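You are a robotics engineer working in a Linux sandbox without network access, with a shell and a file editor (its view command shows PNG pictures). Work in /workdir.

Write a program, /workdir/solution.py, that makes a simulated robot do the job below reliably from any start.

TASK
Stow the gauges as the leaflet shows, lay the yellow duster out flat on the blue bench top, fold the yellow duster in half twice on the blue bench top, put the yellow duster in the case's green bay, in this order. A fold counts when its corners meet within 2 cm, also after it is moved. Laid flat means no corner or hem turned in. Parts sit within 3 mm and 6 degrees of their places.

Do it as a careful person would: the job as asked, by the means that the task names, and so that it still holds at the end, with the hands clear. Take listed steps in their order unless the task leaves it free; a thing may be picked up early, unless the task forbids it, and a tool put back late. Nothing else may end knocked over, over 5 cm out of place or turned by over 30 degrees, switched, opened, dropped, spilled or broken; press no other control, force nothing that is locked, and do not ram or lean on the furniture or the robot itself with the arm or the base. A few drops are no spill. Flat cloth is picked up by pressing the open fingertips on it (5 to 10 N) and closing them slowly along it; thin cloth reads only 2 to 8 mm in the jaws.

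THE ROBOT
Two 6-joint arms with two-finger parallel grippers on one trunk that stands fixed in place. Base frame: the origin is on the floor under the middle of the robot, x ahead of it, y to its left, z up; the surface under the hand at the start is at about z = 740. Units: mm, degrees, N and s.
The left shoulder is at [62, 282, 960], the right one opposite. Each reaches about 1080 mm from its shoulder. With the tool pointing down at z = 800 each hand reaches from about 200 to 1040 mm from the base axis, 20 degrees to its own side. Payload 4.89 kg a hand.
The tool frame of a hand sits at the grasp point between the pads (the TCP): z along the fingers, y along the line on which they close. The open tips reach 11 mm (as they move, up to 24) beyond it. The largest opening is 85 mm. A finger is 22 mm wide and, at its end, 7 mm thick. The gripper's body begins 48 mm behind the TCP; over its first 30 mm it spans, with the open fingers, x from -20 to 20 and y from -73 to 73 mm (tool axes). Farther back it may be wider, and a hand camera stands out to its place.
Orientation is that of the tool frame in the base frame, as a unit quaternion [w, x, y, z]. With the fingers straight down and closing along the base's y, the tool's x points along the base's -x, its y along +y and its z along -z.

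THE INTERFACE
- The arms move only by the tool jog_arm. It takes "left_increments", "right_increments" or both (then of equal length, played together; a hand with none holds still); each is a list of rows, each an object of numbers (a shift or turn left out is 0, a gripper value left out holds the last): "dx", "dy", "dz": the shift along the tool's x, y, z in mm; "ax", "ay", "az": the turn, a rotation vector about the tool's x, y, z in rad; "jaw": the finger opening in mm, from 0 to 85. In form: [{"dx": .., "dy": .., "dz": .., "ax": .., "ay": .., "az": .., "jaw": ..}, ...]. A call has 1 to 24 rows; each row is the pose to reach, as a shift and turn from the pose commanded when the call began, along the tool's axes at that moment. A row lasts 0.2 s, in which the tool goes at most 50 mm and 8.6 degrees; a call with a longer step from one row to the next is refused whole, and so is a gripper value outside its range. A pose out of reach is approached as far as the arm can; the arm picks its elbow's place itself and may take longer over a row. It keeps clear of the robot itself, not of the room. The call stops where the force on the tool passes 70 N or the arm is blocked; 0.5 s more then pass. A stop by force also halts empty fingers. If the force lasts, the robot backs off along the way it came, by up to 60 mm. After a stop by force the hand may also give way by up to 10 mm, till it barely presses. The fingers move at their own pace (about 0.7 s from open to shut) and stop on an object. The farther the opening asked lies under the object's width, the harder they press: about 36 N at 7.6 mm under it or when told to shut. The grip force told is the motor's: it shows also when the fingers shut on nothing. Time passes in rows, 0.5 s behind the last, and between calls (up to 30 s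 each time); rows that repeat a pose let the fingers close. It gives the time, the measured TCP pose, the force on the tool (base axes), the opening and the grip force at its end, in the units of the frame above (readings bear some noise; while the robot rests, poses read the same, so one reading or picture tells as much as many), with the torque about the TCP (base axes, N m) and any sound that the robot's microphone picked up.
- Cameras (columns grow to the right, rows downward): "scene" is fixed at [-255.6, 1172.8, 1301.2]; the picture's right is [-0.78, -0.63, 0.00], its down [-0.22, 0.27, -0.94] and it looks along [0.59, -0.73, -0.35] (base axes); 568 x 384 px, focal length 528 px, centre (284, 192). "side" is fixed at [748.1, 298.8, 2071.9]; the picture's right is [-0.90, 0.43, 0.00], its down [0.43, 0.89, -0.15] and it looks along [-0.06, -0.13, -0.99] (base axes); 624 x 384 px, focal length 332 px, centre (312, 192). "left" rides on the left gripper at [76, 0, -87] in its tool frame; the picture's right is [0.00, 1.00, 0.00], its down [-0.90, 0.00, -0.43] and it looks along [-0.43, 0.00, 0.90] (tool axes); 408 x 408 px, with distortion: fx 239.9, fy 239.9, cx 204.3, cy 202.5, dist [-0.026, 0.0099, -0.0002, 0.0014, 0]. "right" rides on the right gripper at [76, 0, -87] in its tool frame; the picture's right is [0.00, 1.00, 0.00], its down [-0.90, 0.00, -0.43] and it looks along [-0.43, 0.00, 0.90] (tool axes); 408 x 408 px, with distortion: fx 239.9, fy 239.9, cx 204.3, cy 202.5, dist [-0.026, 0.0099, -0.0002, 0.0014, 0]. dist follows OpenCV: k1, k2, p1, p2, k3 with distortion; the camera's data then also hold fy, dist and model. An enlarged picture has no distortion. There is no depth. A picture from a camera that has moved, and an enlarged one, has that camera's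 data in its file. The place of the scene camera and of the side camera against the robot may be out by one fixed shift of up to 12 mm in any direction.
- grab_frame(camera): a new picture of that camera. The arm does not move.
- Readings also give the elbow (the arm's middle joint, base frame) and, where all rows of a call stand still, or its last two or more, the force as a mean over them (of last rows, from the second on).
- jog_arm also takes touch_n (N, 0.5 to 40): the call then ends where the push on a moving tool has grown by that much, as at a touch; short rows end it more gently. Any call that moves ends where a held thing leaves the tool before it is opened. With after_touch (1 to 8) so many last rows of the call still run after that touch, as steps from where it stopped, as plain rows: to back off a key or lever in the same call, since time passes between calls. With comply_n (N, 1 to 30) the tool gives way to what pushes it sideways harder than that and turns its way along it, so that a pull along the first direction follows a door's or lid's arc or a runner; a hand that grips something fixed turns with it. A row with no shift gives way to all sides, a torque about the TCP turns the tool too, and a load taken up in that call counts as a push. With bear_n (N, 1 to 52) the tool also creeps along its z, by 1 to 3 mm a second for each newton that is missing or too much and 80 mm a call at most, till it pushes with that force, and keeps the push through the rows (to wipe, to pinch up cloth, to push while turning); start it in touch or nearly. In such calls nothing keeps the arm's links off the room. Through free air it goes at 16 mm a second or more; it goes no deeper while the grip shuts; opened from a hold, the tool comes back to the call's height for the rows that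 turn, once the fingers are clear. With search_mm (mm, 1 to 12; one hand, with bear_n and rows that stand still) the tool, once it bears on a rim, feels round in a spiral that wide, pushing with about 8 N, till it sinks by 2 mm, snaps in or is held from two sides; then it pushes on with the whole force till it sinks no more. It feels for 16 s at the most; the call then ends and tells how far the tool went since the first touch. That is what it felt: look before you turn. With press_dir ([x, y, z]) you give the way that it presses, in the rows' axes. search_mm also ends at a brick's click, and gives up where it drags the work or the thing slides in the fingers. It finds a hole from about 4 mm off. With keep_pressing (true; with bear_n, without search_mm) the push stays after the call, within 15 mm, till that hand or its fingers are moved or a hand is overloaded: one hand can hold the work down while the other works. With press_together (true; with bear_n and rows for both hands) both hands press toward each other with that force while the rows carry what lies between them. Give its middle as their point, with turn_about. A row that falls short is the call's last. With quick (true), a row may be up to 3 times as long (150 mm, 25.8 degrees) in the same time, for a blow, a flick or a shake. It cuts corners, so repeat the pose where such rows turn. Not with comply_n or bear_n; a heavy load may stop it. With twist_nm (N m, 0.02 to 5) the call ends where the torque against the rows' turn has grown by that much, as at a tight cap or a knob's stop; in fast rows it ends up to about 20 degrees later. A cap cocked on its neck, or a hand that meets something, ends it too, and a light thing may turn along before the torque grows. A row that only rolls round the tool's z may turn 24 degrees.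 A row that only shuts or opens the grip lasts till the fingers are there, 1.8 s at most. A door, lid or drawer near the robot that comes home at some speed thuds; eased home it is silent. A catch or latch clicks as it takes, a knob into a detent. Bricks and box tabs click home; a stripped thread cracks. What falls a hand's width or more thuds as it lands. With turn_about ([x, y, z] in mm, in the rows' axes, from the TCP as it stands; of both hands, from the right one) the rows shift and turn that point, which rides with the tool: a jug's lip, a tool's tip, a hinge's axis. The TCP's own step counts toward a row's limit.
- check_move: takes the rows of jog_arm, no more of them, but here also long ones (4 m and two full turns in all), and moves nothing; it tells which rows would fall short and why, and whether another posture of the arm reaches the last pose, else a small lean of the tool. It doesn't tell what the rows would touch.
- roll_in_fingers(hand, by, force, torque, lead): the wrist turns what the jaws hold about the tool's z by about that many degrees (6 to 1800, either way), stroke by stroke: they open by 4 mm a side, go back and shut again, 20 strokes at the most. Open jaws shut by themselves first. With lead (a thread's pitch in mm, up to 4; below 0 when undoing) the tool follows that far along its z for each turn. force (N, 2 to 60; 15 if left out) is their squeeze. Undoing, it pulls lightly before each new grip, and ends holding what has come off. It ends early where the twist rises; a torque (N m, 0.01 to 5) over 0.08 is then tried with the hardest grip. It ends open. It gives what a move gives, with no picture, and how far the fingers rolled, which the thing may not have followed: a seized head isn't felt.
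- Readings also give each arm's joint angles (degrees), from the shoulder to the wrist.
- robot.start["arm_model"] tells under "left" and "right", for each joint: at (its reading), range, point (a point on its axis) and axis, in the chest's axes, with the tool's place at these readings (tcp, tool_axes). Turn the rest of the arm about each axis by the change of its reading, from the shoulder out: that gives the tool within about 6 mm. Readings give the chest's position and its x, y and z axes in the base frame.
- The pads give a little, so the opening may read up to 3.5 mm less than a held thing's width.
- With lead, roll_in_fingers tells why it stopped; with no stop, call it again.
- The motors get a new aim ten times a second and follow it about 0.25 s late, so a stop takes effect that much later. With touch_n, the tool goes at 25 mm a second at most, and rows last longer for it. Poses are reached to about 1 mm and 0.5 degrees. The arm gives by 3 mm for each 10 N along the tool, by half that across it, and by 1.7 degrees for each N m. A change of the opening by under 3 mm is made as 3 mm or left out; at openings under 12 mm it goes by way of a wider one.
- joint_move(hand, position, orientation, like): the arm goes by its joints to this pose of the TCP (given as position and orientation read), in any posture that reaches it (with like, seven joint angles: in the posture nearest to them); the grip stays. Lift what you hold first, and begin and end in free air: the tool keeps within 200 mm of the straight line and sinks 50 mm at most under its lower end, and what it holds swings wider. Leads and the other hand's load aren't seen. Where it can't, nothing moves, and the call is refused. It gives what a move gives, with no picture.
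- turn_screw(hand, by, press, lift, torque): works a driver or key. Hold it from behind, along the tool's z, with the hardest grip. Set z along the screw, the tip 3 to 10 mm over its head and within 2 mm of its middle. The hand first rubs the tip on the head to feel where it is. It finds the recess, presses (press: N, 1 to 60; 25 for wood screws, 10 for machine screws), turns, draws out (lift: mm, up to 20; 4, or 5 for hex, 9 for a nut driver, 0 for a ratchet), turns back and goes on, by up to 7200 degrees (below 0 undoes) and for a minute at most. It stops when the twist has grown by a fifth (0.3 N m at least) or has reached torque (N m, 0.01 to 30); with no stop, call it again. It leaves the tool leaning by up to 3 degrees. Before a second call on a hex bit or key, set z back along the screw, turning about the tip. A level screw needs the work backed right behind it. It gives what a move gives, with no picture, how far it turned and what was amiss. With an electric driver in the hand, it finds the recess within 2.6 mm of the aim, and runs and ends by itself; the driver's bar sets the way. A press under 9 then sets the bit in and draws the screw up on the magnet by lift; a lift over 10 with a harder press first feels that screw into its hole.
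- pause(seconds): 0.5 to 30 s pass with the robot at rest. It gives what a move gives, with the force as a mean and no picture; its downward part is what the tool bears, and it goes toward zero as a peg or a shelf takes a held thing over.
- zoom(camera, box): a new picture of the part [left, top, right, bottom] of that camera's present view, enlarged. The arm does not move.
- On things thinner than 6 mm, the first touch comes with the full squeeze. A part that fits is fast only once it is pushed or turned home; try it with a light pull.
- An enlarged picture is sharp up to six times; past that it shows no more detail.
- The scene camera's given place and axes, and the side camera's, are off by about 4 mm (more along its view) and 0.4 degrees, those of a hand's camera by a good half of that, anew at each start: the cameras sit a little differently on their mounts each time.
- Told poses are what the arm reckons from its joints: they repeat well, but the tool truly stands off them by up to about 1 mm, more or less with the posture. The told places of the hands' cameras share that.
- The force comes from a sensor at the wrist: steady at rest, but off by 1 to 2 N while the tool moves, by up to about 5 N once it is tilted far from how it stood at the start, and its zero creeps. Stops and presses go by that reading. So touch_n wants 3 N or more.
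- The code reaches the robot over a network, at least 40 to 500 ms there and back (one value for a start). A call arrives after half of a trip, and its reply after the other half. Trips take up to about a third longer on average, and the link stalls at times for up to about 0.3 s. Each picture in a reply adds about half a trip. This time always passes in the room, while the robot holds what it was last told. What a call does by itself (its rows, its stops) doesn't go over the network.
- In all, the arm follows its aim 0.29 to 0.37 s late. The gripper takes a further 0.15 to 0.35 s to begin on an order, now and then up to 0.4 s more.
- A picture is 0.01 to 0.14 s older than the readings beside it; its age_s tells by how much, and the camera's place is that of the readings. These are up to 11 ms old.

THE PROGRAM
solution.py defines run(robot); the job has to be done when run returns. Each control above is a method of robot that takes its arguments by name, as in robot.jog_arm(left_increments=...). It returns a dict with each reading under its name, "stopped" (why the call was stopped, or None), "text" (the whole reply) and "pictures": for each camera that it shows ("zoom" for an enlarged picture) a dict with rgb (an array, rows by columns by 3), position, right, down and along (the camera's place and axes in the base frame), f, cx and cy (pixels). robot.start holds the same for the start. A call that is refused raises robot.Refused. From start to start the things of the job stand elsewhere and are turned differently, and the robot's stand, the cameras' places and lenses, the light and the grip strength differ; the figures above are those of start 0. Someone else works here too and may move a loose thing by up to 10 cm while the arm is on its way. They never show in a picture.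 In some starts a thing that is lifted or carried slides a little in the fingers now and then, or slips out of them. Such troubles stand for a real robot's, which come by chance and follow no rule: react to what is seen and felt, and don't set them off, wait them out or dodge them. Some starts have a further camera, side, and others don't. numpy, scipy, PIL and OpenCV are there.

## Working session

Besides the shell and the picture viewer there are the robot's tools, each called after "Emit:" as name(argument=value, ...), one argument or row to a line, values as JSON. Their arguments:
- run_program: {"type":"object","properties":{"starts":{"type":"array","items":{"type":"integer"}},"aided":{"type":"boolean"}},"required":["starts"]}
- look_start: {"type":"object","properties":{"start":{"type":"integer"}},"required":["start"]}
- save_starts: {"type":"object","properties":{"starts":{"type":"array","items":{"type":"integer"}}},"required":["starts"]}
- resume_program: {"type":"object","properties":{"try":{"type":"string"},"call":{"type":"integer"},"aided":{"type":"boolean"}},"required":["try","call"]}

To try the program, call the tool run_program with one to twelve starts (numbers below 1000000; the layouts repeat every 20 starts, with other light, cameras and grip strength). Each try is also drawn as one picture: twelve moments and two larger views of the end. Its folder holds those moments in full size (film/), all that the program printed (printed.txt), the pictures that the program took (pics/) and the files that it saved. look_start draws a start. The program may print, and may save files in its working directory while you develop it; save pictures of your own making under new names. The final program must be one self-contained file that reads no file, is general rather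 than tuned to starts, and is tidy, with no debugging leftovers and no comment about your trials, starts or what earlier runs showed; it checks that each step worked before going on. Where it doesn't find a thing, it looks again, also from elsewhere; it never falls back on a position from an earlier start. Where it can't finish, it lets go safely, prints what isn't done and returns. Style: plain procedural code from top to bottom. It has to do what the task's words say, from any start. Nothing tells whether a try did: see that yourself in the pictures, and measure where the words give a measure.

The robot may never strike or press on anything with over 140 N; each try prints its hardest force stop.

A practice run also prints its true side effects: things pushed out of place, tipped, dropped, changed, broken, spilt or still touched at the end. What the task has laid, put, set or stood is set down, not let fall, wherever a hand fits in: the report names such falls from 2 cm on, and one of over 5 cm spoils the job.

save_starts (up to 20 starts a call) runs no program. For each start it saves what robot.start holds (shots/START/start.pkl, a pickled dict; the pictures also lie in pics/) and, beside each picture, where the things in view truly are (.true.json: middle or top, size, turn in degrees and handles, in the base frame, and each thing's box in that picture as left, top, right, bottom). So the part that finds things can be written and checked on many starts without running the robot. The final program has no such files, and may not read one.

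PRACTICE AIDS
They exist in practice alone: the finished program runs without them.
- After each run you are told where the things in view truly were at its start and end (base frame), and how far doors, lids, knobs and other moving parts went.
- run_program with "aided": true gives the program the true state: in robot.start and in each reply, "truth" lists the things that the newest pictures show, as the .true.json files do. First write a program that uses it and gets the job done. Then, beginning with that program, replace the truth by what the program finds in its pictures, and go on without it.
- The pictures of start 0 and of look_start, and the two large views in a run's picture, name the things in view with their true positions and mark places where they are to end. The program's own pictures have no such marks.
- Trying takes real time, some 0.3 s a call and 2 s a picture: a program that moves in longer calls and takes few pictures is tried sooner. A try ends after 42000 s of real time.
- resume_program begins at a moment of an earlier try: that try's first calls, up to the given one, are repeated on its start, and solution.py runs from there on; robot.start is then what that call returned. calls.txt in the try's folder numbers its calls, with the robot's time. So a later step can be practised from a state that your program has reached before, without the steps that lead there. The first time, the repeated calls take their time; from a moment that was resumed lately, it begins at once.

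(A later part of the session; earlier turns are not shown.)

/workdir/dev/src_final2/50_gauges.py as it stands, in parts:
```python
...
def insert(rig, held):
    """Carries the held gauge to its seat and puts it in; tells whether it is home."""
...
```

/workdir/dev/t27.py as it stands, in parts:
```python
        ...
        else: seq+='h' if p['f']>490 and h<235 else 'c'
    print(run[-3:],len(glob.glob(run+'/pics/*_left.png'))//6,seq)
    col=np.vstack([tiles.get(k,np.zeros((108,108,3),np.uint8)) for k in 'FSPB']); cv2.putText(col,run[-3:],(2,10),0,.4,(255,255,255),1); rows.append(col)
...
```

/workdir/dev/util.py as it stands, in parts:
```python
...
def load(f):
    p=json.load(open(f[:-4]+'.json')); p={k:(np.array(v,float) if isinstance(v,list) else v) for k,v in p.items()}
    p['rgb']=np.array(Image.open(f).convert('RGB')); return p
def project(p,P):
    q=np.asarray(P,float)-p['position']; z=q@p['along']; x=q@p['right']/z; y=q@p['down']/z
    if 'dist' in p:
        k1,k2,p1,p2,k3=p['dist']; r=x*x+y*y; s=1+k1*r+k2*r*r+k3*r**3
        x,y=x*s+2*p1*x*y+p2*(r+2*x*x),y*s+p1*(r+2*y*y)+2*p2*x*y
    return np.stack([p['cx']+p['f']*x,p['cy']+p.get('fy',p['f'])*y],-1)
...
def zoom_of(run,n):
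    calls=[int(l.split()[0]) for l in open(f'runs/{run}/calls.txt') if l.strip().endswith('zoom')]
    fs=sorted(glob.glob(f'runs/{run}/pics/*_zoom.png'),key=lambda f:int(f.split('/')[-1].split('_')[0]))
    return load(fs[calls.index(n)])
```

Emit:
run_program(
  starts=[348,349,350,351,352,353,354,355,356,357,358,359],
  aided=false,
)

```text
start 348: the program ran to its end; ended at 654 s after 328 calls; force stops 0; side effects: none; picture: runs/080_start348/film.png
truly, at the start (base frame, mm): small setting ring middle [813.0, -370.0, 748.0], turned 123.0 degrees; small master plug middle [835.0, -59.0, 762.0], turned -40.0 degrees; middle setting ring middle [915.0, -383.0, 748.0], turned -56.0 degrees; middle master plug middle [685.0, -7.0, 762.0], turned -144.0 degrees; large setting ring middle [716.0, -461.0, 748.0], turned -163.0 degrees; large master plug middle [888.0, -82.0, 762.0], turned -124.0 degrees; small vee block middle [623.0, 42.0, 755.0], turned 35.0 degrees; small vee block middle [791.0, 23.0, 755.0], turned 81.0 degrees; cylinder square middle [850.0, 61.0, 763.0], turned 115.0 degrees; yellow duster middle [710.0, 341.0, 754.0], its own corners [[765.0, 385.0, 741.0], [785.0, 282.0, 756.0], [664.0, 205.0, 741.0], [581.0, 411.0, 743.0]], 43% lying open; blue bench top top [850.0, -10.0, 740.0], turned -90.0 degrees; case's green bay top [643.0, -220.0, 750.0], turned -90.0 degrees; wooden case middle [715.0, -220.0, 757.0], turned -90.0 degrees; leaflet middle [1061.0, -118.0, 873.0], turned -90.0 degrees
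truly, at the end (base frame, mm): small setting ring middle [767.0, -156.0, 770.0], turned 169.0 degrees; small master plug middle [862.0, -158.0, 772.0], turned -40.0 degrees; middle setting ring middle [767.0, -216.0, 770.0], turned -56.0 degrees; middle master plug middle [863.0, -220.0, 772.0], turned -144.0 degrees; large setting ring middle [767.0, -282.0, 770.0], turned -163.0 degrees; large master plug middle [862.0, -282.0, 772.0], turned -123.0 degrees; small vee block middle [817.0, -254.0, 765.0], turned 90.0 degrees; small vee block middle [816.0, -186.0, 765.0], turned 90.0 degrees; cylinder square middle [816.0, -298.0, 773.0], turned 113.0 degrees; yellow duster middle [646.0, -215.0, 754.0], its own corners [[712.0, -281.0, 754.0], [706.0, -291.0, 752.0], [708.0, -286.0, 751.0], [713.0, -279.0, 757.0]], 27% lying open; blue bench top top [850.0, -10.0, 740.0], turned -90.0 degrees; case's green bay top [644.0, -220.0, 750.0], turned -90.0 degrees
Done: the gauges are stowed, and the duster lies folded in the bay.

start 349: the program ran to its end; ended at 583 s after 317 calls; force stops 0; side effects: none; picture: runs/080_start349/film.png
truly, at the start (base frame, mm): small setting ring middle [522.0, -381.0, 748.0], turned -94.0 degrees; small master plug middle [781.0, -261.0, 762.0], turned 179.0 degrees; middle setting ring middle [704.0, -77.0, 748.0], turned -78.0 degrees; middle master plug middle [788.0, -60.0, 762.0], turned 43.0 degrees; large setting ring middle [702.0, -403.0, 748.0], turned 41.0 degrees; large master plug middle [621.0, -71.0, 762.0], turned 115.0 degrees; small vee block middle [712.0, 68.0, 755.0], turned 20.0 degrees; small vee block middle [625.0, 64.0, 755.0], turned 123.0 degrees; cylinder square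 middle [507.0, -35.0, 763.0], turned 32.0 degrees; yellow duster middle [632.0, 335.0, 754.0], its own corners [[673.0, 406.0, 741.0], [693.0, 323.0, 748.0], [646.0, 191.0, 741.0], [491.0, 367.0, 741.0]], 43% lying open; blue bench top top [700.0, -10.0, 740.0], turned -90.0 degrees; case's green bay top [493.0, -220.0, 750.0], turned -90.0 degrees; wooden case middle [565.0, -220.0, 757.0], turned -90.0 degrees
truly, at the end (base frame, mm): small setting ring middle [617.0, -156.0, 770.0], turned -94.0 degrees; small master plug middle [713.0, -158.0, 772.0], turned 179.0 degrees; middle setting ring middle [618.0, -216.0, 770.0], turned -34.0 degrees; middle master plug middle [713.0, -221.0, 772.0], turned 44.0 degrees; large setting ring middle [618.0, -282.0, 770.0], turned 42.0 degrees; large master plug middle [713.0, -282.0, 772.0], turned 114.0 degrees; small vee block middle [667.0, -186.0, 765.0], turned -90.0 degrees; small vee block middle [667.0, -254.0, 765.0], turned 90.0 degrees; cylinder square middle [667.0, -298.0, 773.0], turned 28.0 degrees; yellow duster middle [494.0, -215.0, 754.0], its own corners [[560.0, -285.0, 752.0], [555.0, -287.0, 751.0], [558.0, -282.0, 751.0], [562.0, -283.0, 755.0]], 27% lying open; blue bench top top [700.0, -10.0, 740.0], turned -90.0 degrees; case's green bay top [494.0, -220.0, 750.0], turned -90.0 degrees; wooden case middle [566.0, -220.0, 757.0], turned -90.0 degrees
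truly, parts that move: bar lathe emergency stop switch slides from 0 (shut) to 12 (open) mm: 0 at the start, 0 to 0 on the way, 0 at the end
Done: the gauges are stowed, and the duster lies folded in the bay.

start 350: the program ran to its end; ended at 763 s after 341 calls; force stops 0; side effects: none; picture: runs/080_start350/film.png
truly, at the start (base frame, mm): small setting ring middle [727.0, -362.0, 748.0], turned -158.0 degrees; small master plug middle [556.0, -84.0, 762.0], turned 21.0 degrees; middle setting ring middle [786.0, -272.0, 748.0], turned -39.0 degrees; middle master plug middle [491.0, -71.0, 762.0], turned -105.0 degrees; large setting ring middle [635.0, -512.0, 748.0], turned 117.0 degrees; large master plug middle [689.0, 90.0, 762.0], turned -153.0 degrees; small vee block middle [774.0, -47.0, 755.0], turned -116.0 degrees; small vee block middle [499.0, 38.0, 755.0], turned -168.0 degrees; cylinder square middle [638.0, -63.0, 763.0], turned -112.0 degrees; yellow duster middle [560.0, 357.0, 754.0], its own corners [[590.0, 425.0, 741.0], [656.0, 367.0, 748.0], [596.0, 219.0, 741.0], [395.0, 365.0, 741.0]], 50% lying open; blue bench top top [700.0, -10.0, 740.0], turned -90.0 degrees; case's green bay top [494.0, -220.0, 750.0], turned -90.0 degrees; wooden case middle [565.0, -220.0, 757.0], turned -90.0 degrees
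truly, at the end (base frame, mm): small setting ring middle [617.0, -156.0, 770.0], turned -113.0 degrees; small master plug middle [713.0, -158.0, 772.0], turned 22.0 degrees; middle setting ring middle [617.0, -216.0, 770.0], turned -38.0 degrees; middle master plug middle [713.0, -220.0, 772.0], turned -105.0 degrees; large setting ring middle [618.0, -282.0, 770.0], turned 117.0 degrees; large master plug middle [713.0, -282.0, 772.0], turned -153.0 degrees; small vee block middle [667.0, -186.0, 765.0], turned -90.0 degrees; small vee block middle [667.0, -254.0, 765.0], turned -90.0 degrees; cylinder square middle [667.0, -298.0, 773.0], turned -112.0 degrees; yellow duster middle [496.0, -218.0, 754.0], its own corners [[564.0, -286.0, 756.0], [564.0, -281.0, 751.0], [557.0, -287.0, 757.0], [557.0, -290.0, 755.0]], 27% lying open; blue bench top top [700.0, -10.0, 740.0], turned -90.0 degrees; case's green bay top [494.0, -220.0, 750.0], turned -90.0 degrees; wooden case middle [566.0, -220.0, 757.0], turned -90.0 degrees
truly, parts that move: bar lathe emergency stop switch slides from 0 (shut) to 12 (open) mm: 0 at the start, 0 to 0 on the way, 0 at the end
Done: the gauges are stowed, and the duster lies folded in the bay.

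start 351: the program ran to its end; ended at 539 s after 288 calls; force stops 0; side effects: none; picture: runs/080_start351/film.png
truly, at the start (base frame, mm): small setting ring middle [696.0, -415.0, 748.0], turned 150.0 degrees; small master plug middle [660.0, 73.0, 762.0], turned -11.0 degrees; middle setting ring middle [858.0, -384.0, 748.0], turned 106.0 degrees; middle master plug middle [773.0, 90.0, 762.0], turned 63.0 degrees; large setting ring middle [428.0, -327.0, 748.0], turned -14.0 degrees; large master plug middle [467.0, -11.0, 762.0], turned -30.0 degrees; small vee block middle [570.0, 213.0, 755.0], turned -82.0 degrees; small vee block middle [777.0, -271.0, 755.0], turned 29.0 degrees; cylinder square middle [691.0, 9.0, 763.0], turned -55.0 degrees; yellow duster middle [597.0, 402.0, 759.0], its own corners [[624.0, 466.0, 741.0], [651.0, 375.0, 747.0], [584.0, 254.0, 741.0], [573.0, 459.0, 741.0]], 34% lying open; blue bench top top [700.0, 40.0, 740.0], turned -90.0 degrees; case's green bay top [493.0, -170.0, 750.0], turned -90.0 degrees; wooden case middle [565.0, -170.0, 757.0], turned -90.0 degrees
truly, at the end (base frame, mm): small setting ring middle [617.0, -106.0, 770.0], turned 150.0 degrees; small master plug middle [712.0, -108.0, 772.0], turned -11.0 degrees; middle setting ring middle [617.0, -166.0, 770.0], turned 106.0 degrees; middle master plug middle [712.0, -170.0, 772.0], turned 64.0 degrees; large setting ring middle [617.0, -232.0, 770.0], turned -15.0 degrees; large master plug middle [712.0, -232.0, 772.0], turned -30.0 degrees; small vee block middle [666.0, -204.0, 765.0], turned -91.0 degrees; small vee block middle [666.0, -136.0, 765.0], turned 90.0 degrees; cylinder square middle [666.0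, -248.0, 773.0], turned -55.0 degrees; yellow duster middle [495.0, -165.0, 754.0], its own corners [[556.0, -233.0, 759.0], [555.0, -237.0, 754.0], [563.0, -236.0, 753.0], [563.0, -232.0, 751.0]], 27% lying open; blue bench top top [700.0, 40.0, 740.0], turned -90.0 degrees; case's green bay top [493.0, -170.0, 750.0], turned -90.0 degrees; wooden case middle [565.0, -170.0, 757.0], turned -90.0 degrees
Done: the gauges are stowed, and the duster lies folded in the bay.

start 352: the program ran to its end; ended at 697 s after 373 calls; force stops 0; side effects: none; picture: runs/080_start352/film.png
truly, at the start (base frame, mm): small setting ring middle [455.0, -373.0, 748.0], turned 110.0 degrees; small master plug middle [776.0, -133.0, 762.0], turned -101.0 degrees; middle setting ring middle [530.0, -382.0, 748.0], turned -125.0 degrees; middle master plug middle [751.0, 49.0, 762.0], turned 93.0 degrees; large setting ring middle [645.0, -456.0, 748.0], turned 48.0 degrees; large master plug middle [555.0, 49.0, 762.0], turned 67.0 degrees; small vee block middle [679.0, 66.0, 755.0], turned -123.0 degrees; small vee block middle [706.0, -25.0, 755.0], turned 16.0 degrees; cylinder square middle [673.0, -94.0, 763.0], turned 176.0 degrees; yellow duster middle [558.0, 403.0, 758.0], its own corners [[607.0, 446.0, 742.0], [584.0, 332.0, 775.0], [516.0, 273.0, 741.0], [526.0, 469.0, 741.0]], 35% lying open; blue bench top top [700.0, -10.0, 740.0], turned -90.0 degrees; case's green bay top [493.0, -220.0, 750.0], turned -90.0 degrees; wooden case middle [565.0, -220.0, 757.0], turned -90.0 degrees
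truly, at the end (base frame, mm): small setting ring middle [617.0, -156.0, 770.0], turned 102.0 degrees; small master plug middle [712.0, -158.0, 772.0], turned -101.0 degrees; middle setting ring middle [618.0, -216.0, 770.0], turned -125.0 degrees; middle master plug middle [713.0, -219.0, 772.0], turned 93.0 degrees; large setting ring middle [618.0, -282.0, 770.0], turned 51.0 degrees; large master plug middle [713.0, -282.0, 772.0], turned 67.0 degrees; small vee block middle [667.0, -254.0, 765.0], turned -89.0 degrees; small vee block middle [667.0, -186.0, 765.0], turned 90.0 degrees; cylinder square middle [666.0, -298.0, 773.0], turned -91.0 degrees; yellow duster middle [495.0, -217.0, 754.0], its own corners [[558.0, -286.0, 751.0], [562.0, -281.0, 757.0], [559.0, -291.0, 755.0], [556.0, -287.0, 752.0]], 27% lying open; blue bench top top [700.0, -10.0, 740.0], turned -90.0 degrees; case's green bay top [494.0, -220.0, 750.0], turned -90.0 degrees; wooden case middle [565.0, -220.0, 757.0], turned -90.0 degrees
Done: the gauges are stowed, and the duster lies folded in the bay.

start 353: the program ran to its end; ended at 651 s after 324 calls; force stops 0; side effects: none; picture: runs/080_start353/film.png
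truly, at the start (base frame, mm): small setting ring middle [647.0, -404.0, 748.0], turned 62.0 degrees; small master plug middle [729.0, 137.0, 762.0], turned -73.0 degrees; middle setting ring middle [942.0, -227.0, 748.0], turned 6.0 degrees; middle master plug middle [869.0, 103.0, 762.0], turned 113.0 degrees; large setting ring middle [771.0, -330.0, 748.0], turned -2.0 degrees; large master plug middle [535.0, 1.0, 762.0], turned 177.0 degrees; small vee block middle [755.0, 89.0, 755.0], turned -9.0 degrees; small vee block middle [704.0, 27.0, 755.0], turned -152.0 degrees; cylinder square middle [633.0, -2.0, 763.0], turned -93.0 degrees; yellow duster middle [683.0, 400.0, 753.0], its own corners [[732.0, 451.0, 741.0], [782.0, 382.0, 767.0], [697.0, 269.0, 741.0], [567.0, 397.0, 741.0]], 40% lying open; blue bench top top [800.0, 40.0, 740.0], turned -90.0 degrees; case's green bay top [593.0, -170.0, 750.0], turned -90.0 degrees; wooden case middle [665.0, -170.0, 757.0], turned -90.0 degrees
truly, at the end (base frame, mm): small setting ring middle [718.0, -106.0, 770.0], turned 61.0 degrees; small master plug middle [813.0, -108.0, 772.0], turned -43.0 degrees; middle setting ring middle [718.0, -166.0, 770.0], turned -40.0 degrees; middle master plug middle [813.0, -171.0, 772.0], turned 113.0 degrees; large setting ring middle [718.0, -232.0, 770.0], turned 28.0 degrees; large master plug middle [813.0, -232.0, 772.0], turned 178.0 degrees; small vee block middle [767.0, -205.0, 765.0], turned -90.0 degrees; small vee block middle [767.0, -136.0, 765.0], turned -90.0 degrees; cylinder square middle [767.0, -248.0, 773.0], turned -93.0 degrees; yellow duster middle [594.0, -168.0, 754.0], its own corners [[660.0, -240.0, 755.0], [663.0, -231.0, 751.0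], [657.0, -236.0, 758.0], [656.0, -235.0, 756.0]], 28% lying open; blue bench top top [800.0, 40.0, 740.0], turned -90.0 degrees; case's green bay top [594.0, -170.0, 750.0], turned -90.0 degrees
Done: the gauges are stowed, and the duster lies folded in the bay.

start 354: the program ran to its end; ended at 534 s after 283 calls; force stops 0; side effects: none; picture: runs/080_start354/film.png
truly, at the start (base frame, mm): small setting ring middle [611.0, -116.0, 748.0], turned -24.0 degrees; small master plug middle [638.0, 48.0, 762.0], turned -108.0 degrees; middle setting ring middle [734.0, -416.0, 748.0], turned -106.0 degrees; middle master plug middle [716.0, -28.0, 762.0], turned 180.0 degrees; large setting ring middle [629.0, -468.0, 748.0], turned 30.0 degrees; large master plug middle [747.0, -134.0, 762.0], turned -140.0 degrees; small vee block middle [886.0, -184.0, 755.0], turned -3.0 degrees; small vee block middle [726.0, 17.0, 755.0], turned 1.0 degrees; cylinder square middle [833.0, -93.0, 763.0], turned 56.0 degrees; yellow duster middle [671.0, 281.0, 753.0], its own corners [[698.0, 356.0, 741.0], [733.0, 264.0, 757.0], [710.0, 141.0, 741.0], [533.0, 314.0, 741.0]], 44% lying open; blue bench top top [800.0, -60.0, 740.0], turned -90.0 degrees; case's green bay top [594.0, -270.0, 750.0], turned -90.0 degrees; wooden case middle [665.0, -270.0, 757.0], turned -90.0 degrees
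truly, at the end (base frame, mm): small setting ring middle [717.0, -206.0, 770.0], turned -24.0 degrees; small master plug middle [812.0, -208.0, 772.0], turned -109.0 degrees; middle setting ring middle [717.0, -266.0, 770.0], turned -136.0 degrees; middle master plug middle [812.0, -270.0, 772.0], turned 105.0 degrees; large setting ring middle [717.0, -332.0, 770.0], turned 33.0 degrees; large master plug middle [812.0, -332.0, 772.0], turned -140.0 degrees; small vee block middle [766.0, -236.0, 765.0], turned -90.0 degrees; small vee block middle [766.0, -304.0, 765.0], turned 90.0 degrees; cylinder square middle [766.0, -348.0, 773.0], turned 56.0 degrees; yellow duster middle [595.0, -267.0, 754.0], its own corners [[656.0, -333.0, 759.0], [655.0, -342.0, 753.0], [661.0, -336.0, 752.0], [664.0, -333.0, 751.0]], 27% lying open; blue bench top top [800.0, -60.0, 740.0], turned -90.0 degrees; case's green bay top [594.0, -270.0, 750.0], turned -90.0 degrees; wooden case middle [665.0, -270.0, 757.0], turned -90.0 degrees
Done: the gauges are stowed, and the duster lies folded in the bay.

start 355: the program ran to its end; ended at 705 s after 361 calls; force stops 0; side effects: none; picture: runs/080_start355/film.png
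truly, at the start (base frame, mm): small setting ring middle [736.0, -406.0, 748.0], turned -75.0 degrees; small master plug middle [729.0, 129.0, 762.0], turned -41.0 degrees; middle setting ring middle [849.0, -373.0, 748.0], turned -10.0 degrees; middle master plug middle [811.0, 16.0, 762.0], turned 127.0 degrees; large setting ring middle [806.0, -445.0, 748.0], turned -7.0 degrees; large master plug middle [706.0, -39.0, 762.0], turned -29.0 degrees; small vee block middle [596.0, -75.0, 755.0], turned 134.0 degrees; small vee block middle [614.0, 50.0, 755.0], turned -3.0 degrees; cylinder square middle [827.0, 166.0, 763.0], turned -157.0 degrees; yellow duster middle [606.0, 302.0, 754.0], its own corners [[636.0, 369.0, 741.0], [718.0, 311.0, 756.0], [600.0, 146.0, 741.0], [541.0, 358.0, 741.0]], 42% lying open; blue bench top top [800.0, -10.0, 740.0], turned -90.0 degrees; case's green bay top [593.0, -220.0, 750.0], turned -90.0 degrees; wooden case middle [665.0, -220.0, 757.0], turned -90.0 degrees
truly, at the end (base frame, mm): small setting ring middle [717.0, -156.0, 770.0], turned -76.0 degrees; small master plug middle [812.0, -158.0, 772.0], turned -41.0 degrees; middle setting ring middle [717.0, -216.0, 770.0], turned -11.0 degrees; middle master plug middle [812.0, -220.0, 772.0], turned 127.0 degrees; large setting ring middle [717.0, -282.0, 770.0], turned -7.0 degrees; large master plug middle [812.0, -282.0, 772.0], turned -29.0 degrees; small vee block middle [766.0, -186.0, 765.0], turned 90.0 degrees; small vee block middle [766.0, -254.0, 765.0], turned -89.0 degrees; cylinder square middle [766.0, -298.0, 773.0], turned -157.0 degrees; yellow duster middle [593.0, -217.0, 754.0], its own corners [[658.0, -288.0, 751.0], [662.0, -281.0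, 756.0], [656.0, -290.0, 757.0], [651.0, -288.0, 753.0]], 27% lying open; blue bench top top [800.0, -10.0, 740.0], turned -90.0 degrees; case's green bay top [593.0, -220.0, 750.0], turned -90.0 degrees; wooden case middle [665.0, -220.0, 757.0], turned -90.0 degrees
Done: the gauges are stowed, and the duster lies folded in the bay.

start 356: the program ran to its end; ended at 657 s after 355 calls; force stops 0; side effects: none; picture: runs/080_start356/film.png
truly, at the start (base frame, mm): small setting ring middle [928.0, -263.0, 748.0], turned 113.0 degrees; small master plug middle [897.0, 168.0, 762.0], turned -120.0 degrees; middle setting ring middle [898.0, -391.0, 748.0], turned 115.0 degrees; middle master plug middle [945.0, -72.0, 762.0], turned 143.0 degrees; large setting ring middle [868.0, 10.0, 748.0], turned 60.0 degrees; large master plug middle [643.0, 22.0, 762.0], turned 16.0 degrees; small vee block middle [863.0, 95.0, 755.0], turned 115.0 degrees; small vee block middle [804.0, -13.0, 755.0], turned -78.0 degrees; cylinder square middle [768.0, 58.0, 763.0], turned -20.0 degrees; yellow duster middle [735.0, 399.0, 754.0], its own corners [[778.0, 445.0, 741.0], [819.0, 335.0, 773.0], [696.0, 254.0, 741.0], [628.0, 495.0, 741.0]], 47% lying open; blue bench top top [850.0, 40.0, 740.0], turned -90.0 degrees; case's green bay top [643.0, -170.0, 750.0], turned -90.0 degrees; wooden case middle [715.0, -170.0, 757.0], turned -90.0 degrees; leaflet middle [1079.0, -114.0, 873.0], turned -91.0 degrees
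truly, at the end (base frame, mm): small setting ring middle [767.0, -106.0, 770.0], turned 113.0 degrees; small master plug middle [862.0, -108.0, 772.0], turned -117.0 degrees; middle setting ring middle [767.0, -166.0, 770.0], turned 116.0 degrees; middle master plug middle [862.0, -170.0, 772.0], turned 144.0 degrees; large setting ring middle [767.0, -232.0, 770.0], turned 59.0 degrees; large master plug middle [862.0, -232.0, 772.0], turned 16.0 degrees; small vee block middle [816.0, -204.0, 765.0], turned -90.0 degrees; small vee block middle [816.0, -136.0, 765.0], turned -90.0 degrees; cylinder square middle [816.0, -248.0, 773.0], turned -21.0 degrees; yellow duster middle [646.0, -166.0, 754.0], its own corners [[707.0, -244.0, 751.0], [710.0, -237.0, 751.0], [708.0, -230.0, 755.0], [705.0, -237.0, 754.0]], 28% lying open; blue bench top top [850.0, 40.0, 740.0], turned -90.0 degrees; case's green bay top [644.0, -170.0, 750.0], turned -90.0 degrees
Done: the gauges are stowed, and the duster lies folded in the bay.

start 357: the program ran to its end; ended at 739 s after 329 calls; force stops 0; side effects: none; picture: runs/080_start357/film.png
truly, at the start (base frame, mm): small setting ring middle [731.0, -457.0, 748.0], turned 170.0 degrees; small master plug middle [646.0, -308.0, 762.0], turned -168.0 degrees; middle setting ring middle [728.0, -344.0, 748.0], turned 126.0 degrees; middle master plug middle [584.0, 112.0, 762.0], turned 70.0 degrees; large setting ring middle [471.0, -444.0, 748.0], turned -78.0 degrees; large master plug middle [467.0, -18.0, 762.0], turned -22.0 degrees; small vee block middle [614.0, -18.0, 755.0], turned -10.0 degrees; small vee block middle [782.0, -63.0, 755.0], turned 26.0 degrees; cylinder square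 middle [471.0, 144.0, 763.0], turned -27.0 degrees; yellow duster middle [566.0, 436.0, 755.0], its own corners [[622.0, 476.0, 741.0], [610.0, 362.0, 741.0], [550.0, 306.0, 741.0], [433.0, 508.0, 741.0]], 44% lying open; blue bench top top [700.0, 40.0, 740.0], turned -90.0 degrees; case's green bay top [493.0, -170.0, 750.0], turned -90.0 degrees; wooden case middle [565.0, -170.0, 757.0], turned -90.0 degrees
truly, at the end (base frame, mm): small setting ring middle [617.0, -106.0, 770.0], turned 170.0 degrees; small master plug middle [712.0, -108.0, 772.0], turned -168.0 degrees; middle setting ring middle [617.0, -166.0, 770.0], turned 141.0 degrees; middle master plug middle [712.0, -170.0, 772.0], turned 70.0 degrees; large setting ring middle [617.0, -232.0, 770.0], turned -78.0 degrees; large master plug middle [713.0, -232.0, 772.0], turned -22.0 degrees; small vee block middle [666.0, -204.0, 765.0], turned -90.0 degrees; small vee block middle [666.0, -136.0, 765.0], turned 90.0 degrees; cylinder square middle [666.0, -248.0, 773.0], turned -26.0 degrees; yellow duster middle [495.0, -165.0, 754.0], its own corners [[561.0, -232.0, 755.0], [562.0, -234.0, 754.0], [557.0, -236.0, 751.0], [561.0, -230.0, 751.0]], 27% lying open; blue bench top top [700.0, 40.0, 740.0], turned -90.0 degrees; case's green bay top [494.0, -170.0, 750.0], turned -90.0 degrees; wooden case middle [565.0, -170.0, 757.0], turned -90.0 degrees
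truly, parts that move: bar lathe emergency stop switch slides from 0 (shut) to 12 (open) mm: 0 at the start, 0 to 0 on the way, 0 at the end
Done: the gauges are stowed, and the duster lies folded in the bay.

start 358: the program ran to its end; ended at 628 s after 329 calls; force stops 0; side effects: none; picture: runs/080_start358/film.png
truly, at the start (base frame, mm): small setting ring middle [552.0, -467.0, 748.0], turned -164.0 degrees; small master plug middle [585.0, -41.0, 762.0], turned 93.0 degrees; middle setting ring middle [724.0, -276.0, 748.0], turned -93.0 degrees; middle master plug middle [583.0, 173.0, 762.0], turned -4.0 degrees; large setting ring middle [648.0, -427.0, 748.0], turned 121.0 degrees; large master plug middle [651.0, -121.0, 762.0], turned -162.0 degrees; small vee block middle [441.0, -32.0, 755.0], turned -149.0 degrees; small vee block middle [651.0, 61.0, 755.0], turned 137.0 degrees; cylinder square middle [660.0, -64.0, 763.0], turned 82.0 degrees; yellow duster middle [566.0, 315.0, 760.0], its own corners [[616.0, 362.0, 741.0], [616.0, 251.0, 746.0], [563.0, 182.0, 741.0], [511.0, 384.0, 743.0]], 35% lying open; blue bench top top [650.0, -60.0, 740.0], turned -90.0 degrees; case's green bay top [444.0, -270.0, 750.0], turned -90.0 degrees; wooden case middle [515.0, -270.0, 757.0], turned -90.0 degrees; leaflet middle [869.0, -180.0, 873.0], turned -90.0 degrees
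truly, at the end (base frame, mm): small setting ring middle [567.0, -206.0, 770.0], turned -164.0 degrees; small master plug middle [663.0, -208.0, 772.0], turned 92.0 degrees; middle setting ring middle [568.0, -266.0, 770.0], turned -93.0 degrees; middle master plug middle [662.0, -270.0, 772.0], turned -4.0 degrees; large setting ring middle [568.0, -332.0, 770.0], turned 137.0 degrees; large master plug middle [663.0, -332.0, 772.0], turned -175.0 degrees; small vee block middle [616.0, -235.0, 765.0], turned -90.0 degrees; small vee block middle [617.0, -303.0, 765.0], turned 89.0 degrees; cylinder square middle [617.0, -348.0, 773.0], turned 82.0 degrees; yellow duster middle [443.0, -263.0, 754.0], its own corners [[508.0, -328.0, 758.0], [509.0, -329.0, 754.0], [509.0, -337.0, 751.0], [513.0, -328.0, 751.0]], 26% lying open; blue bench top top [650.0, -60.0, 740.0], turned -90.0 degrees; case's green bay top [444.0, -270.0, 750.0], turned -90.0 degrees; wooden case middle [515.0, -270.0, 757.0], turned -90.0 degrees
truly, parts that move: bar lathe emergency stop switch slides from 0 (shut) to 12 (open) mm: 0 at the start, 0 to 0 on the way, 0 at the end
Done: the gauges are stowed, and the duster lies folded in the bay.

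start 359: the program ran to its end; ended at 740 s after 350 calls; force stops 0; side effects: none; picture: runs/080_start359/film.png
truly, at the start (base frame, mm): small setting ring middle [824.0, -180.0, 748.0], turned 61.0 degrees; small master plug middle [831.0, 23.0, 762.0], turned 83.0 degrees; middle setting ring middle [713.0, -311.0, 748.0], turned 80.0 degrees; middle master plug middle [611.0, 40.0, 762.0], turned 52.0 degrees; large setting ring middle [806.0, -449.0, 748.0], turned 100.0 degrees; large master plug middle [557.0, 88.0, 762.0], turned 71.0 degrees; small vee block middle [796.0, 99.0, 755.0], turned 41.0 degrees; small vee block middle [625.0, -27.0, 755.0], turned -47.0 degrees; cylinder square middle [692.0, 230.0, 763.0], turned 65.0 degrees; yellow duster middle [647.0, 409.0, 754.0], its own corners [[676.0, 456.0, 741.0], [760.0, 397.0, 772.0], [623.0, 262.0, 741.0], [580.0, 473.0, 741.0]], 38% lying open; blue bench top top [750.0, 40.0, 740.0], turned -90.0 degrees; case's green bay top [543.0, -170.0, 750.0], turned -90.0 degrees; wooden case middle [615.0, -170.0, 757.0], turned -90.0 degrees
truly, at the end (base frame, mm): small setting ring middle [667.0, -106.0, 770.0], turned 61.0 degrees; small master plug middle [762.0, -108.0, 772.0], turned 84.0 degrees; middle setting ring middle [667.0, -166.0, 770.0], turned 140.0 degrees; middle master plug middle [762.0, -170.0, 772.0], turned 50.0 degrees; large setting ring middle [667.0, -232.0, 770.0], turned 100.0 degrees; large master plug middle [762.0, -232.0, 772.0], turned 71.0 degrees; small vee block middle [717.0, -204.0, 765.0], turned -90.0 degrees; small vee block middle [717.0, -136.0, 765.0], turned -90.0 degrees; cylinder square middle [716.0, -248.0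, 773.0], turned 65.0 degrees; yellow duster middle [542.0, -161.0, 754.0], its own corners [[603.0, -233.0, 753.0], [609.0, -225.0, 751.0], [605.0, -231.0, 756.0], [605.0, -233.0, 755.0]], 27% lying open; blue bench top top [750.0, 40.0, 740.0], turned -90.0 degrees; case's green bay top [544.0, -170.0, 750.0], turned -90.0 degrees; wooden case middle [615.0, -170.0, 757.0], turned -90.0 degrees
Done: the gauges are stowed, and the duster lies folded in the bay.
```

```bash
cd /workdir; cmp solution.py dev/final_2.py && cmp solution.py runs/080_start359/solution.py && echo "solution.py is the build that ran"; python3 dev/t27.py 080; python3 - <<'E'
import numpy as np
C={348:[[712,-281,754],[706,-291,752],[708,-286,751],[713,-279,757]],
349:[[560,-285,752],[555,-287,751],[558,-282,751],[562,-283,755]],
350:[[564,-286,756],[564,-281,751],[557,-287,757],[557,-290,755]],
351:[[556,-233,759],[555,-237,754],[563,-236,753],[563,-232,751]],
352:[[558,-286,751],[562,-281,757],[559,-291,755],[556,-287,752]],
353:[[660,-240,755],[663,-231,751],[657,-236,758],[656,-235,756]],
354:[[656,-333,759],[655,-342,753],[661,-336,752],[664,-333,751]],
355:[[658,-288,751],[662,-281,756],[656,-290,757],[651,-288,753]],
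356:[[707,-244,751],[710,-237,751],[708,-230,755],[705,-237,754]],
357:[[561,-232,755],[562,-234,754],[557,-236,751],[561,-230,751]],
358:[[508,-328,758],[509,-329,754],[509,-337,751],[513,-328,751]],
359:[[603,-233,753],[609,-225,751],[605,-231,756],[605,-233,755]]}
for k,c in C.items():
    c=np.array(c,float); print(k,round(np.linalg.norm(c[:,None]-c,axis=2).max(),1),end='; ')
print()
# end places: bay middle, then small ring, small plug, middle ring, middle plug, large ring, large plug, vee, vee, cylinder
G={348:[(644,-220),(767,-156),(862,-158),(767,-216),(863,-220),(767,-282),(862,-282),(816,-186),(817,-254),(816,-298)],
349:[(494,-220),(617,-156),(713,-158),(618,-216),(713,-221),(618,-282),(713,-282),(667,-186),(667,-254),(667,-298)],
350:[(494,-220),(617,-156),(713,-158),(617,-216),(713,-220),(618,-282),(713,-282),(667,-186),(667,-254),(667,-298)],
351:[(493,-170),(617,-106),(712,-108),(617,-166),(712,-170),(617,-232),(712,-232),(666,-136),(666,-204),(666,-248)],
352:[(494,-220),(617,-156),(712,-158),(618,-216),(713,-219),(618,-282),(713,-282),(667,-186),(667,-254),(666,-298)],
353:[(594,-170),(718,-106),(813,-108),(718,-166),(813,-171),(718,-232),(813,-232),(767,-136),(767,-205),(767,-248)],
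354:[(594,-270),(717,-206),(812,-208),(717,-266),(812,-270),(717,-332),(812,-332),(766,-236),(766,-304),(766,-348)],
355:[(593,-220),(717,-156),(812,-158),(717,-216),(812,-220),(717,-282),(812,-282),(766,-186),(766,-254),(766,-298)],
356:[(644,-170),(767,-106),(862,-108),(767,-166),(862,-170),(767,-232),(862,-232),(816,-136),(816,-204),(816,-248)],
357:[(494,-170),(617,-106),(712,-108),(617,-166),(712,-170),(617,-232),(713,-232),(666,-136),(666,-204),(666,-248)],
358:[(444,-270),(567,-206),(663,-208),(568,-266),(662,-270),(568,-332),(663,-332),(616,-235),(617,-303),(617,-348)],
359:[(544,-170),(667,-106),(762,-108),(667,-166),(762,-170),(667,-232),(762,-232),(717,-136),(717,-204),(716,-248)]}
S=np.array([(52,64),(147,62),(52,4),(147,0),(52,-62),(147,-62),(101,34),(101,-34),(101,-78)])+[71.5,0]
for k,g in G.items():
    g=np.array(g,float); print(k,round(np.linalg.norm(g[1:]-g[0]-S,axis=1).max(),1),end='; ')
E
```

```text
solution.py is the build that ran
348 1 cccihhcihhcihihhchciwihihhcihhcihhcihhcihhcihhchcc....FSSPcPP
349 1 cccihhcihhcihhciihhcihhciiwiiiihhchcihhcihhcihhcihhcc...FSSPcPP
350 1 cccihhcihhcihihhciwihhcihhcihhcihhcihhcihhcc.........SSPcPP
351 1 cccihhcihhcihhcihhcihhcihhcihhcihhcihhcc...FSSPcPP
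352 1 cccihhcihhcihhciwhcihhcihhcihhcihhcihhcihiwiiiriihhcc...FFFSSPcPP
353 1 cccihhcihihhcihhciiiriihhcihhcihhcihhcihhcihihhcc..FFSSPcPP
354 1 cccihhcihhcihhcihhcihhciihhcihhcihihhcihhcc..FFSSPcPP
355 1 cccihhcihhcihhcihihhcihhcihhcihhcihhcihhcc...........FSSPcPP
356 1 cccihihhcihhcrhihhcrhihhcihhciihhcihihhcihhcihhcc..FFFSSSPcPP
357 1 cccihhcihhcihhcihhcihhcihhcihhcihhciiihhcc.......FSSPcPP
358 1 cccihhcihhciiihhciwiwihhcihhcihhcihhcihhcihhcc......FFFSSPcPP
359 1 cccihhcihhcihihhciwihihhcihihhcihhcihhcihhcihhcc.....FSSPcP.
348 14.8; 349 9.0; 350 12.1; 351 10.7; 352 10.6; 353 10.5; 354 12.9; 355 13.4; 356 14.6; 357 7.2; 358 11.4; 359 10.2; 
348 0.5; 349 1.1; 350 0.5; 351 0.5; 352 1.1; 353 1.1; 354 0.5; 355 0.5; 356 0.5; 357 0.5; 358 1.1; 359 0.5; 
```

View /workdir/v/a.png

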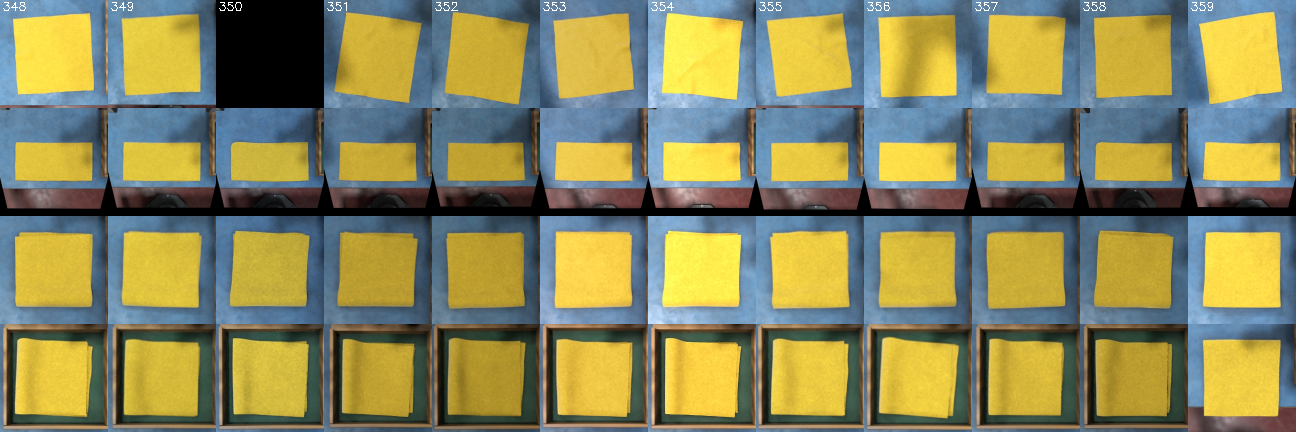

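```bash
cd /workdir; cat > dev/t29.py <<'E'
import sys,glob,re; sys.path.insert(0,'dev')
from util import *
def num(f): return int(f.split('/')[-1].split('_')[0])
def tile(f,tag,s):
    a=cv2.resize(cv2.imread(f),(s,s),interpolation=cv2.INTER_AREA); cv2.putText(a,tag,(2,12),0,.42,(0,255,255),1); return a
run=glob.glob('runs/080_start350')[0]
cut=max(num(f) for f in glob.glob(run+'/pics/*_left.png'))
flat=max((f for f in glob.glob(run+'/pics/*_zoom.png') if num(f)<cut),key=num)
bay=max(glob.glob('runs/080_start359/pics/*_zoom.png'),key=num)
top=np.hstack([tile(flat,'350 before first fold',408),tile(bay,'359 last',408),np.zeros((408,1280-816,3),np.uint8)])
t=[]
for run in sorted(glob.glob('runs/075_start*')+glob.glob('runs/080_start*')):
    fs=sorted(glob.glob(run+'/pics/*_zoom.png'),key=num); seq=''
    for f in fs:
        p=load(f); h=p['position'][2]-740
        if h>285: seq+='.'
        elif abs(h-227)<2.5:
            r=204*(h-20)/-p['along'][2]/p['f']; seq+='i' if 70<r<100 else 'w' if r>=100 else 'r'
        else: seq+='h' if p['f']>490 and h<235 else 'c'
    # a look round a thing just after it was held, or four views for a rescue
    for m in re.finditer(r'(?<=h)iw[ih]|(?<=hc)iw[ih]|iiir',seq):
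        k=m.start()+(1 if m.group()=='iiir' else 2)
        if m.group()=='iiir' or seq[m.start()-1]=='h': t.append(tile(fs[k],f'{run[-3:]} {num(fs[k])} {m.group()}',160))
while len(t)%8: t.append(np.zeros((160,160,3),np.uint8))
cv2.imwrite('v/b.png',np.vstack([top]+[np.hstack(t[k:k+8]) for k in range(0,len(t),8)]))
E
python3 dev/t29.py
```

```text
(no output)
```

View /workdir/v/b.png

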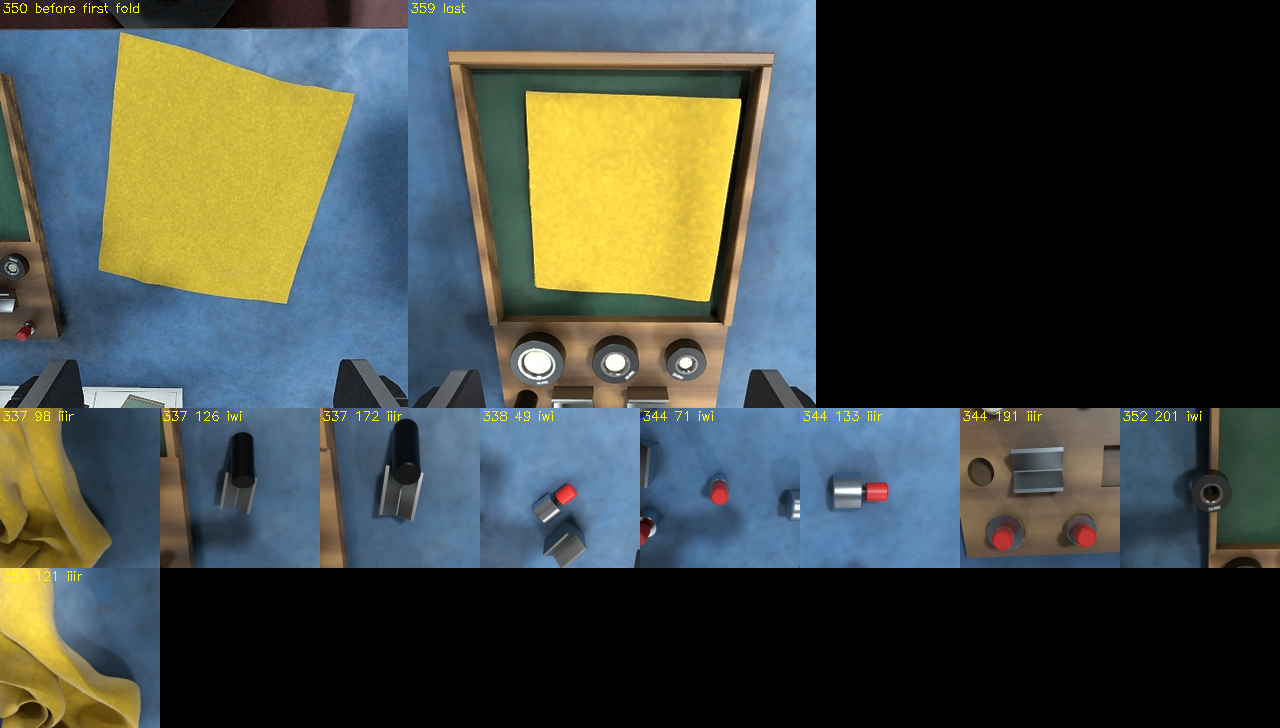

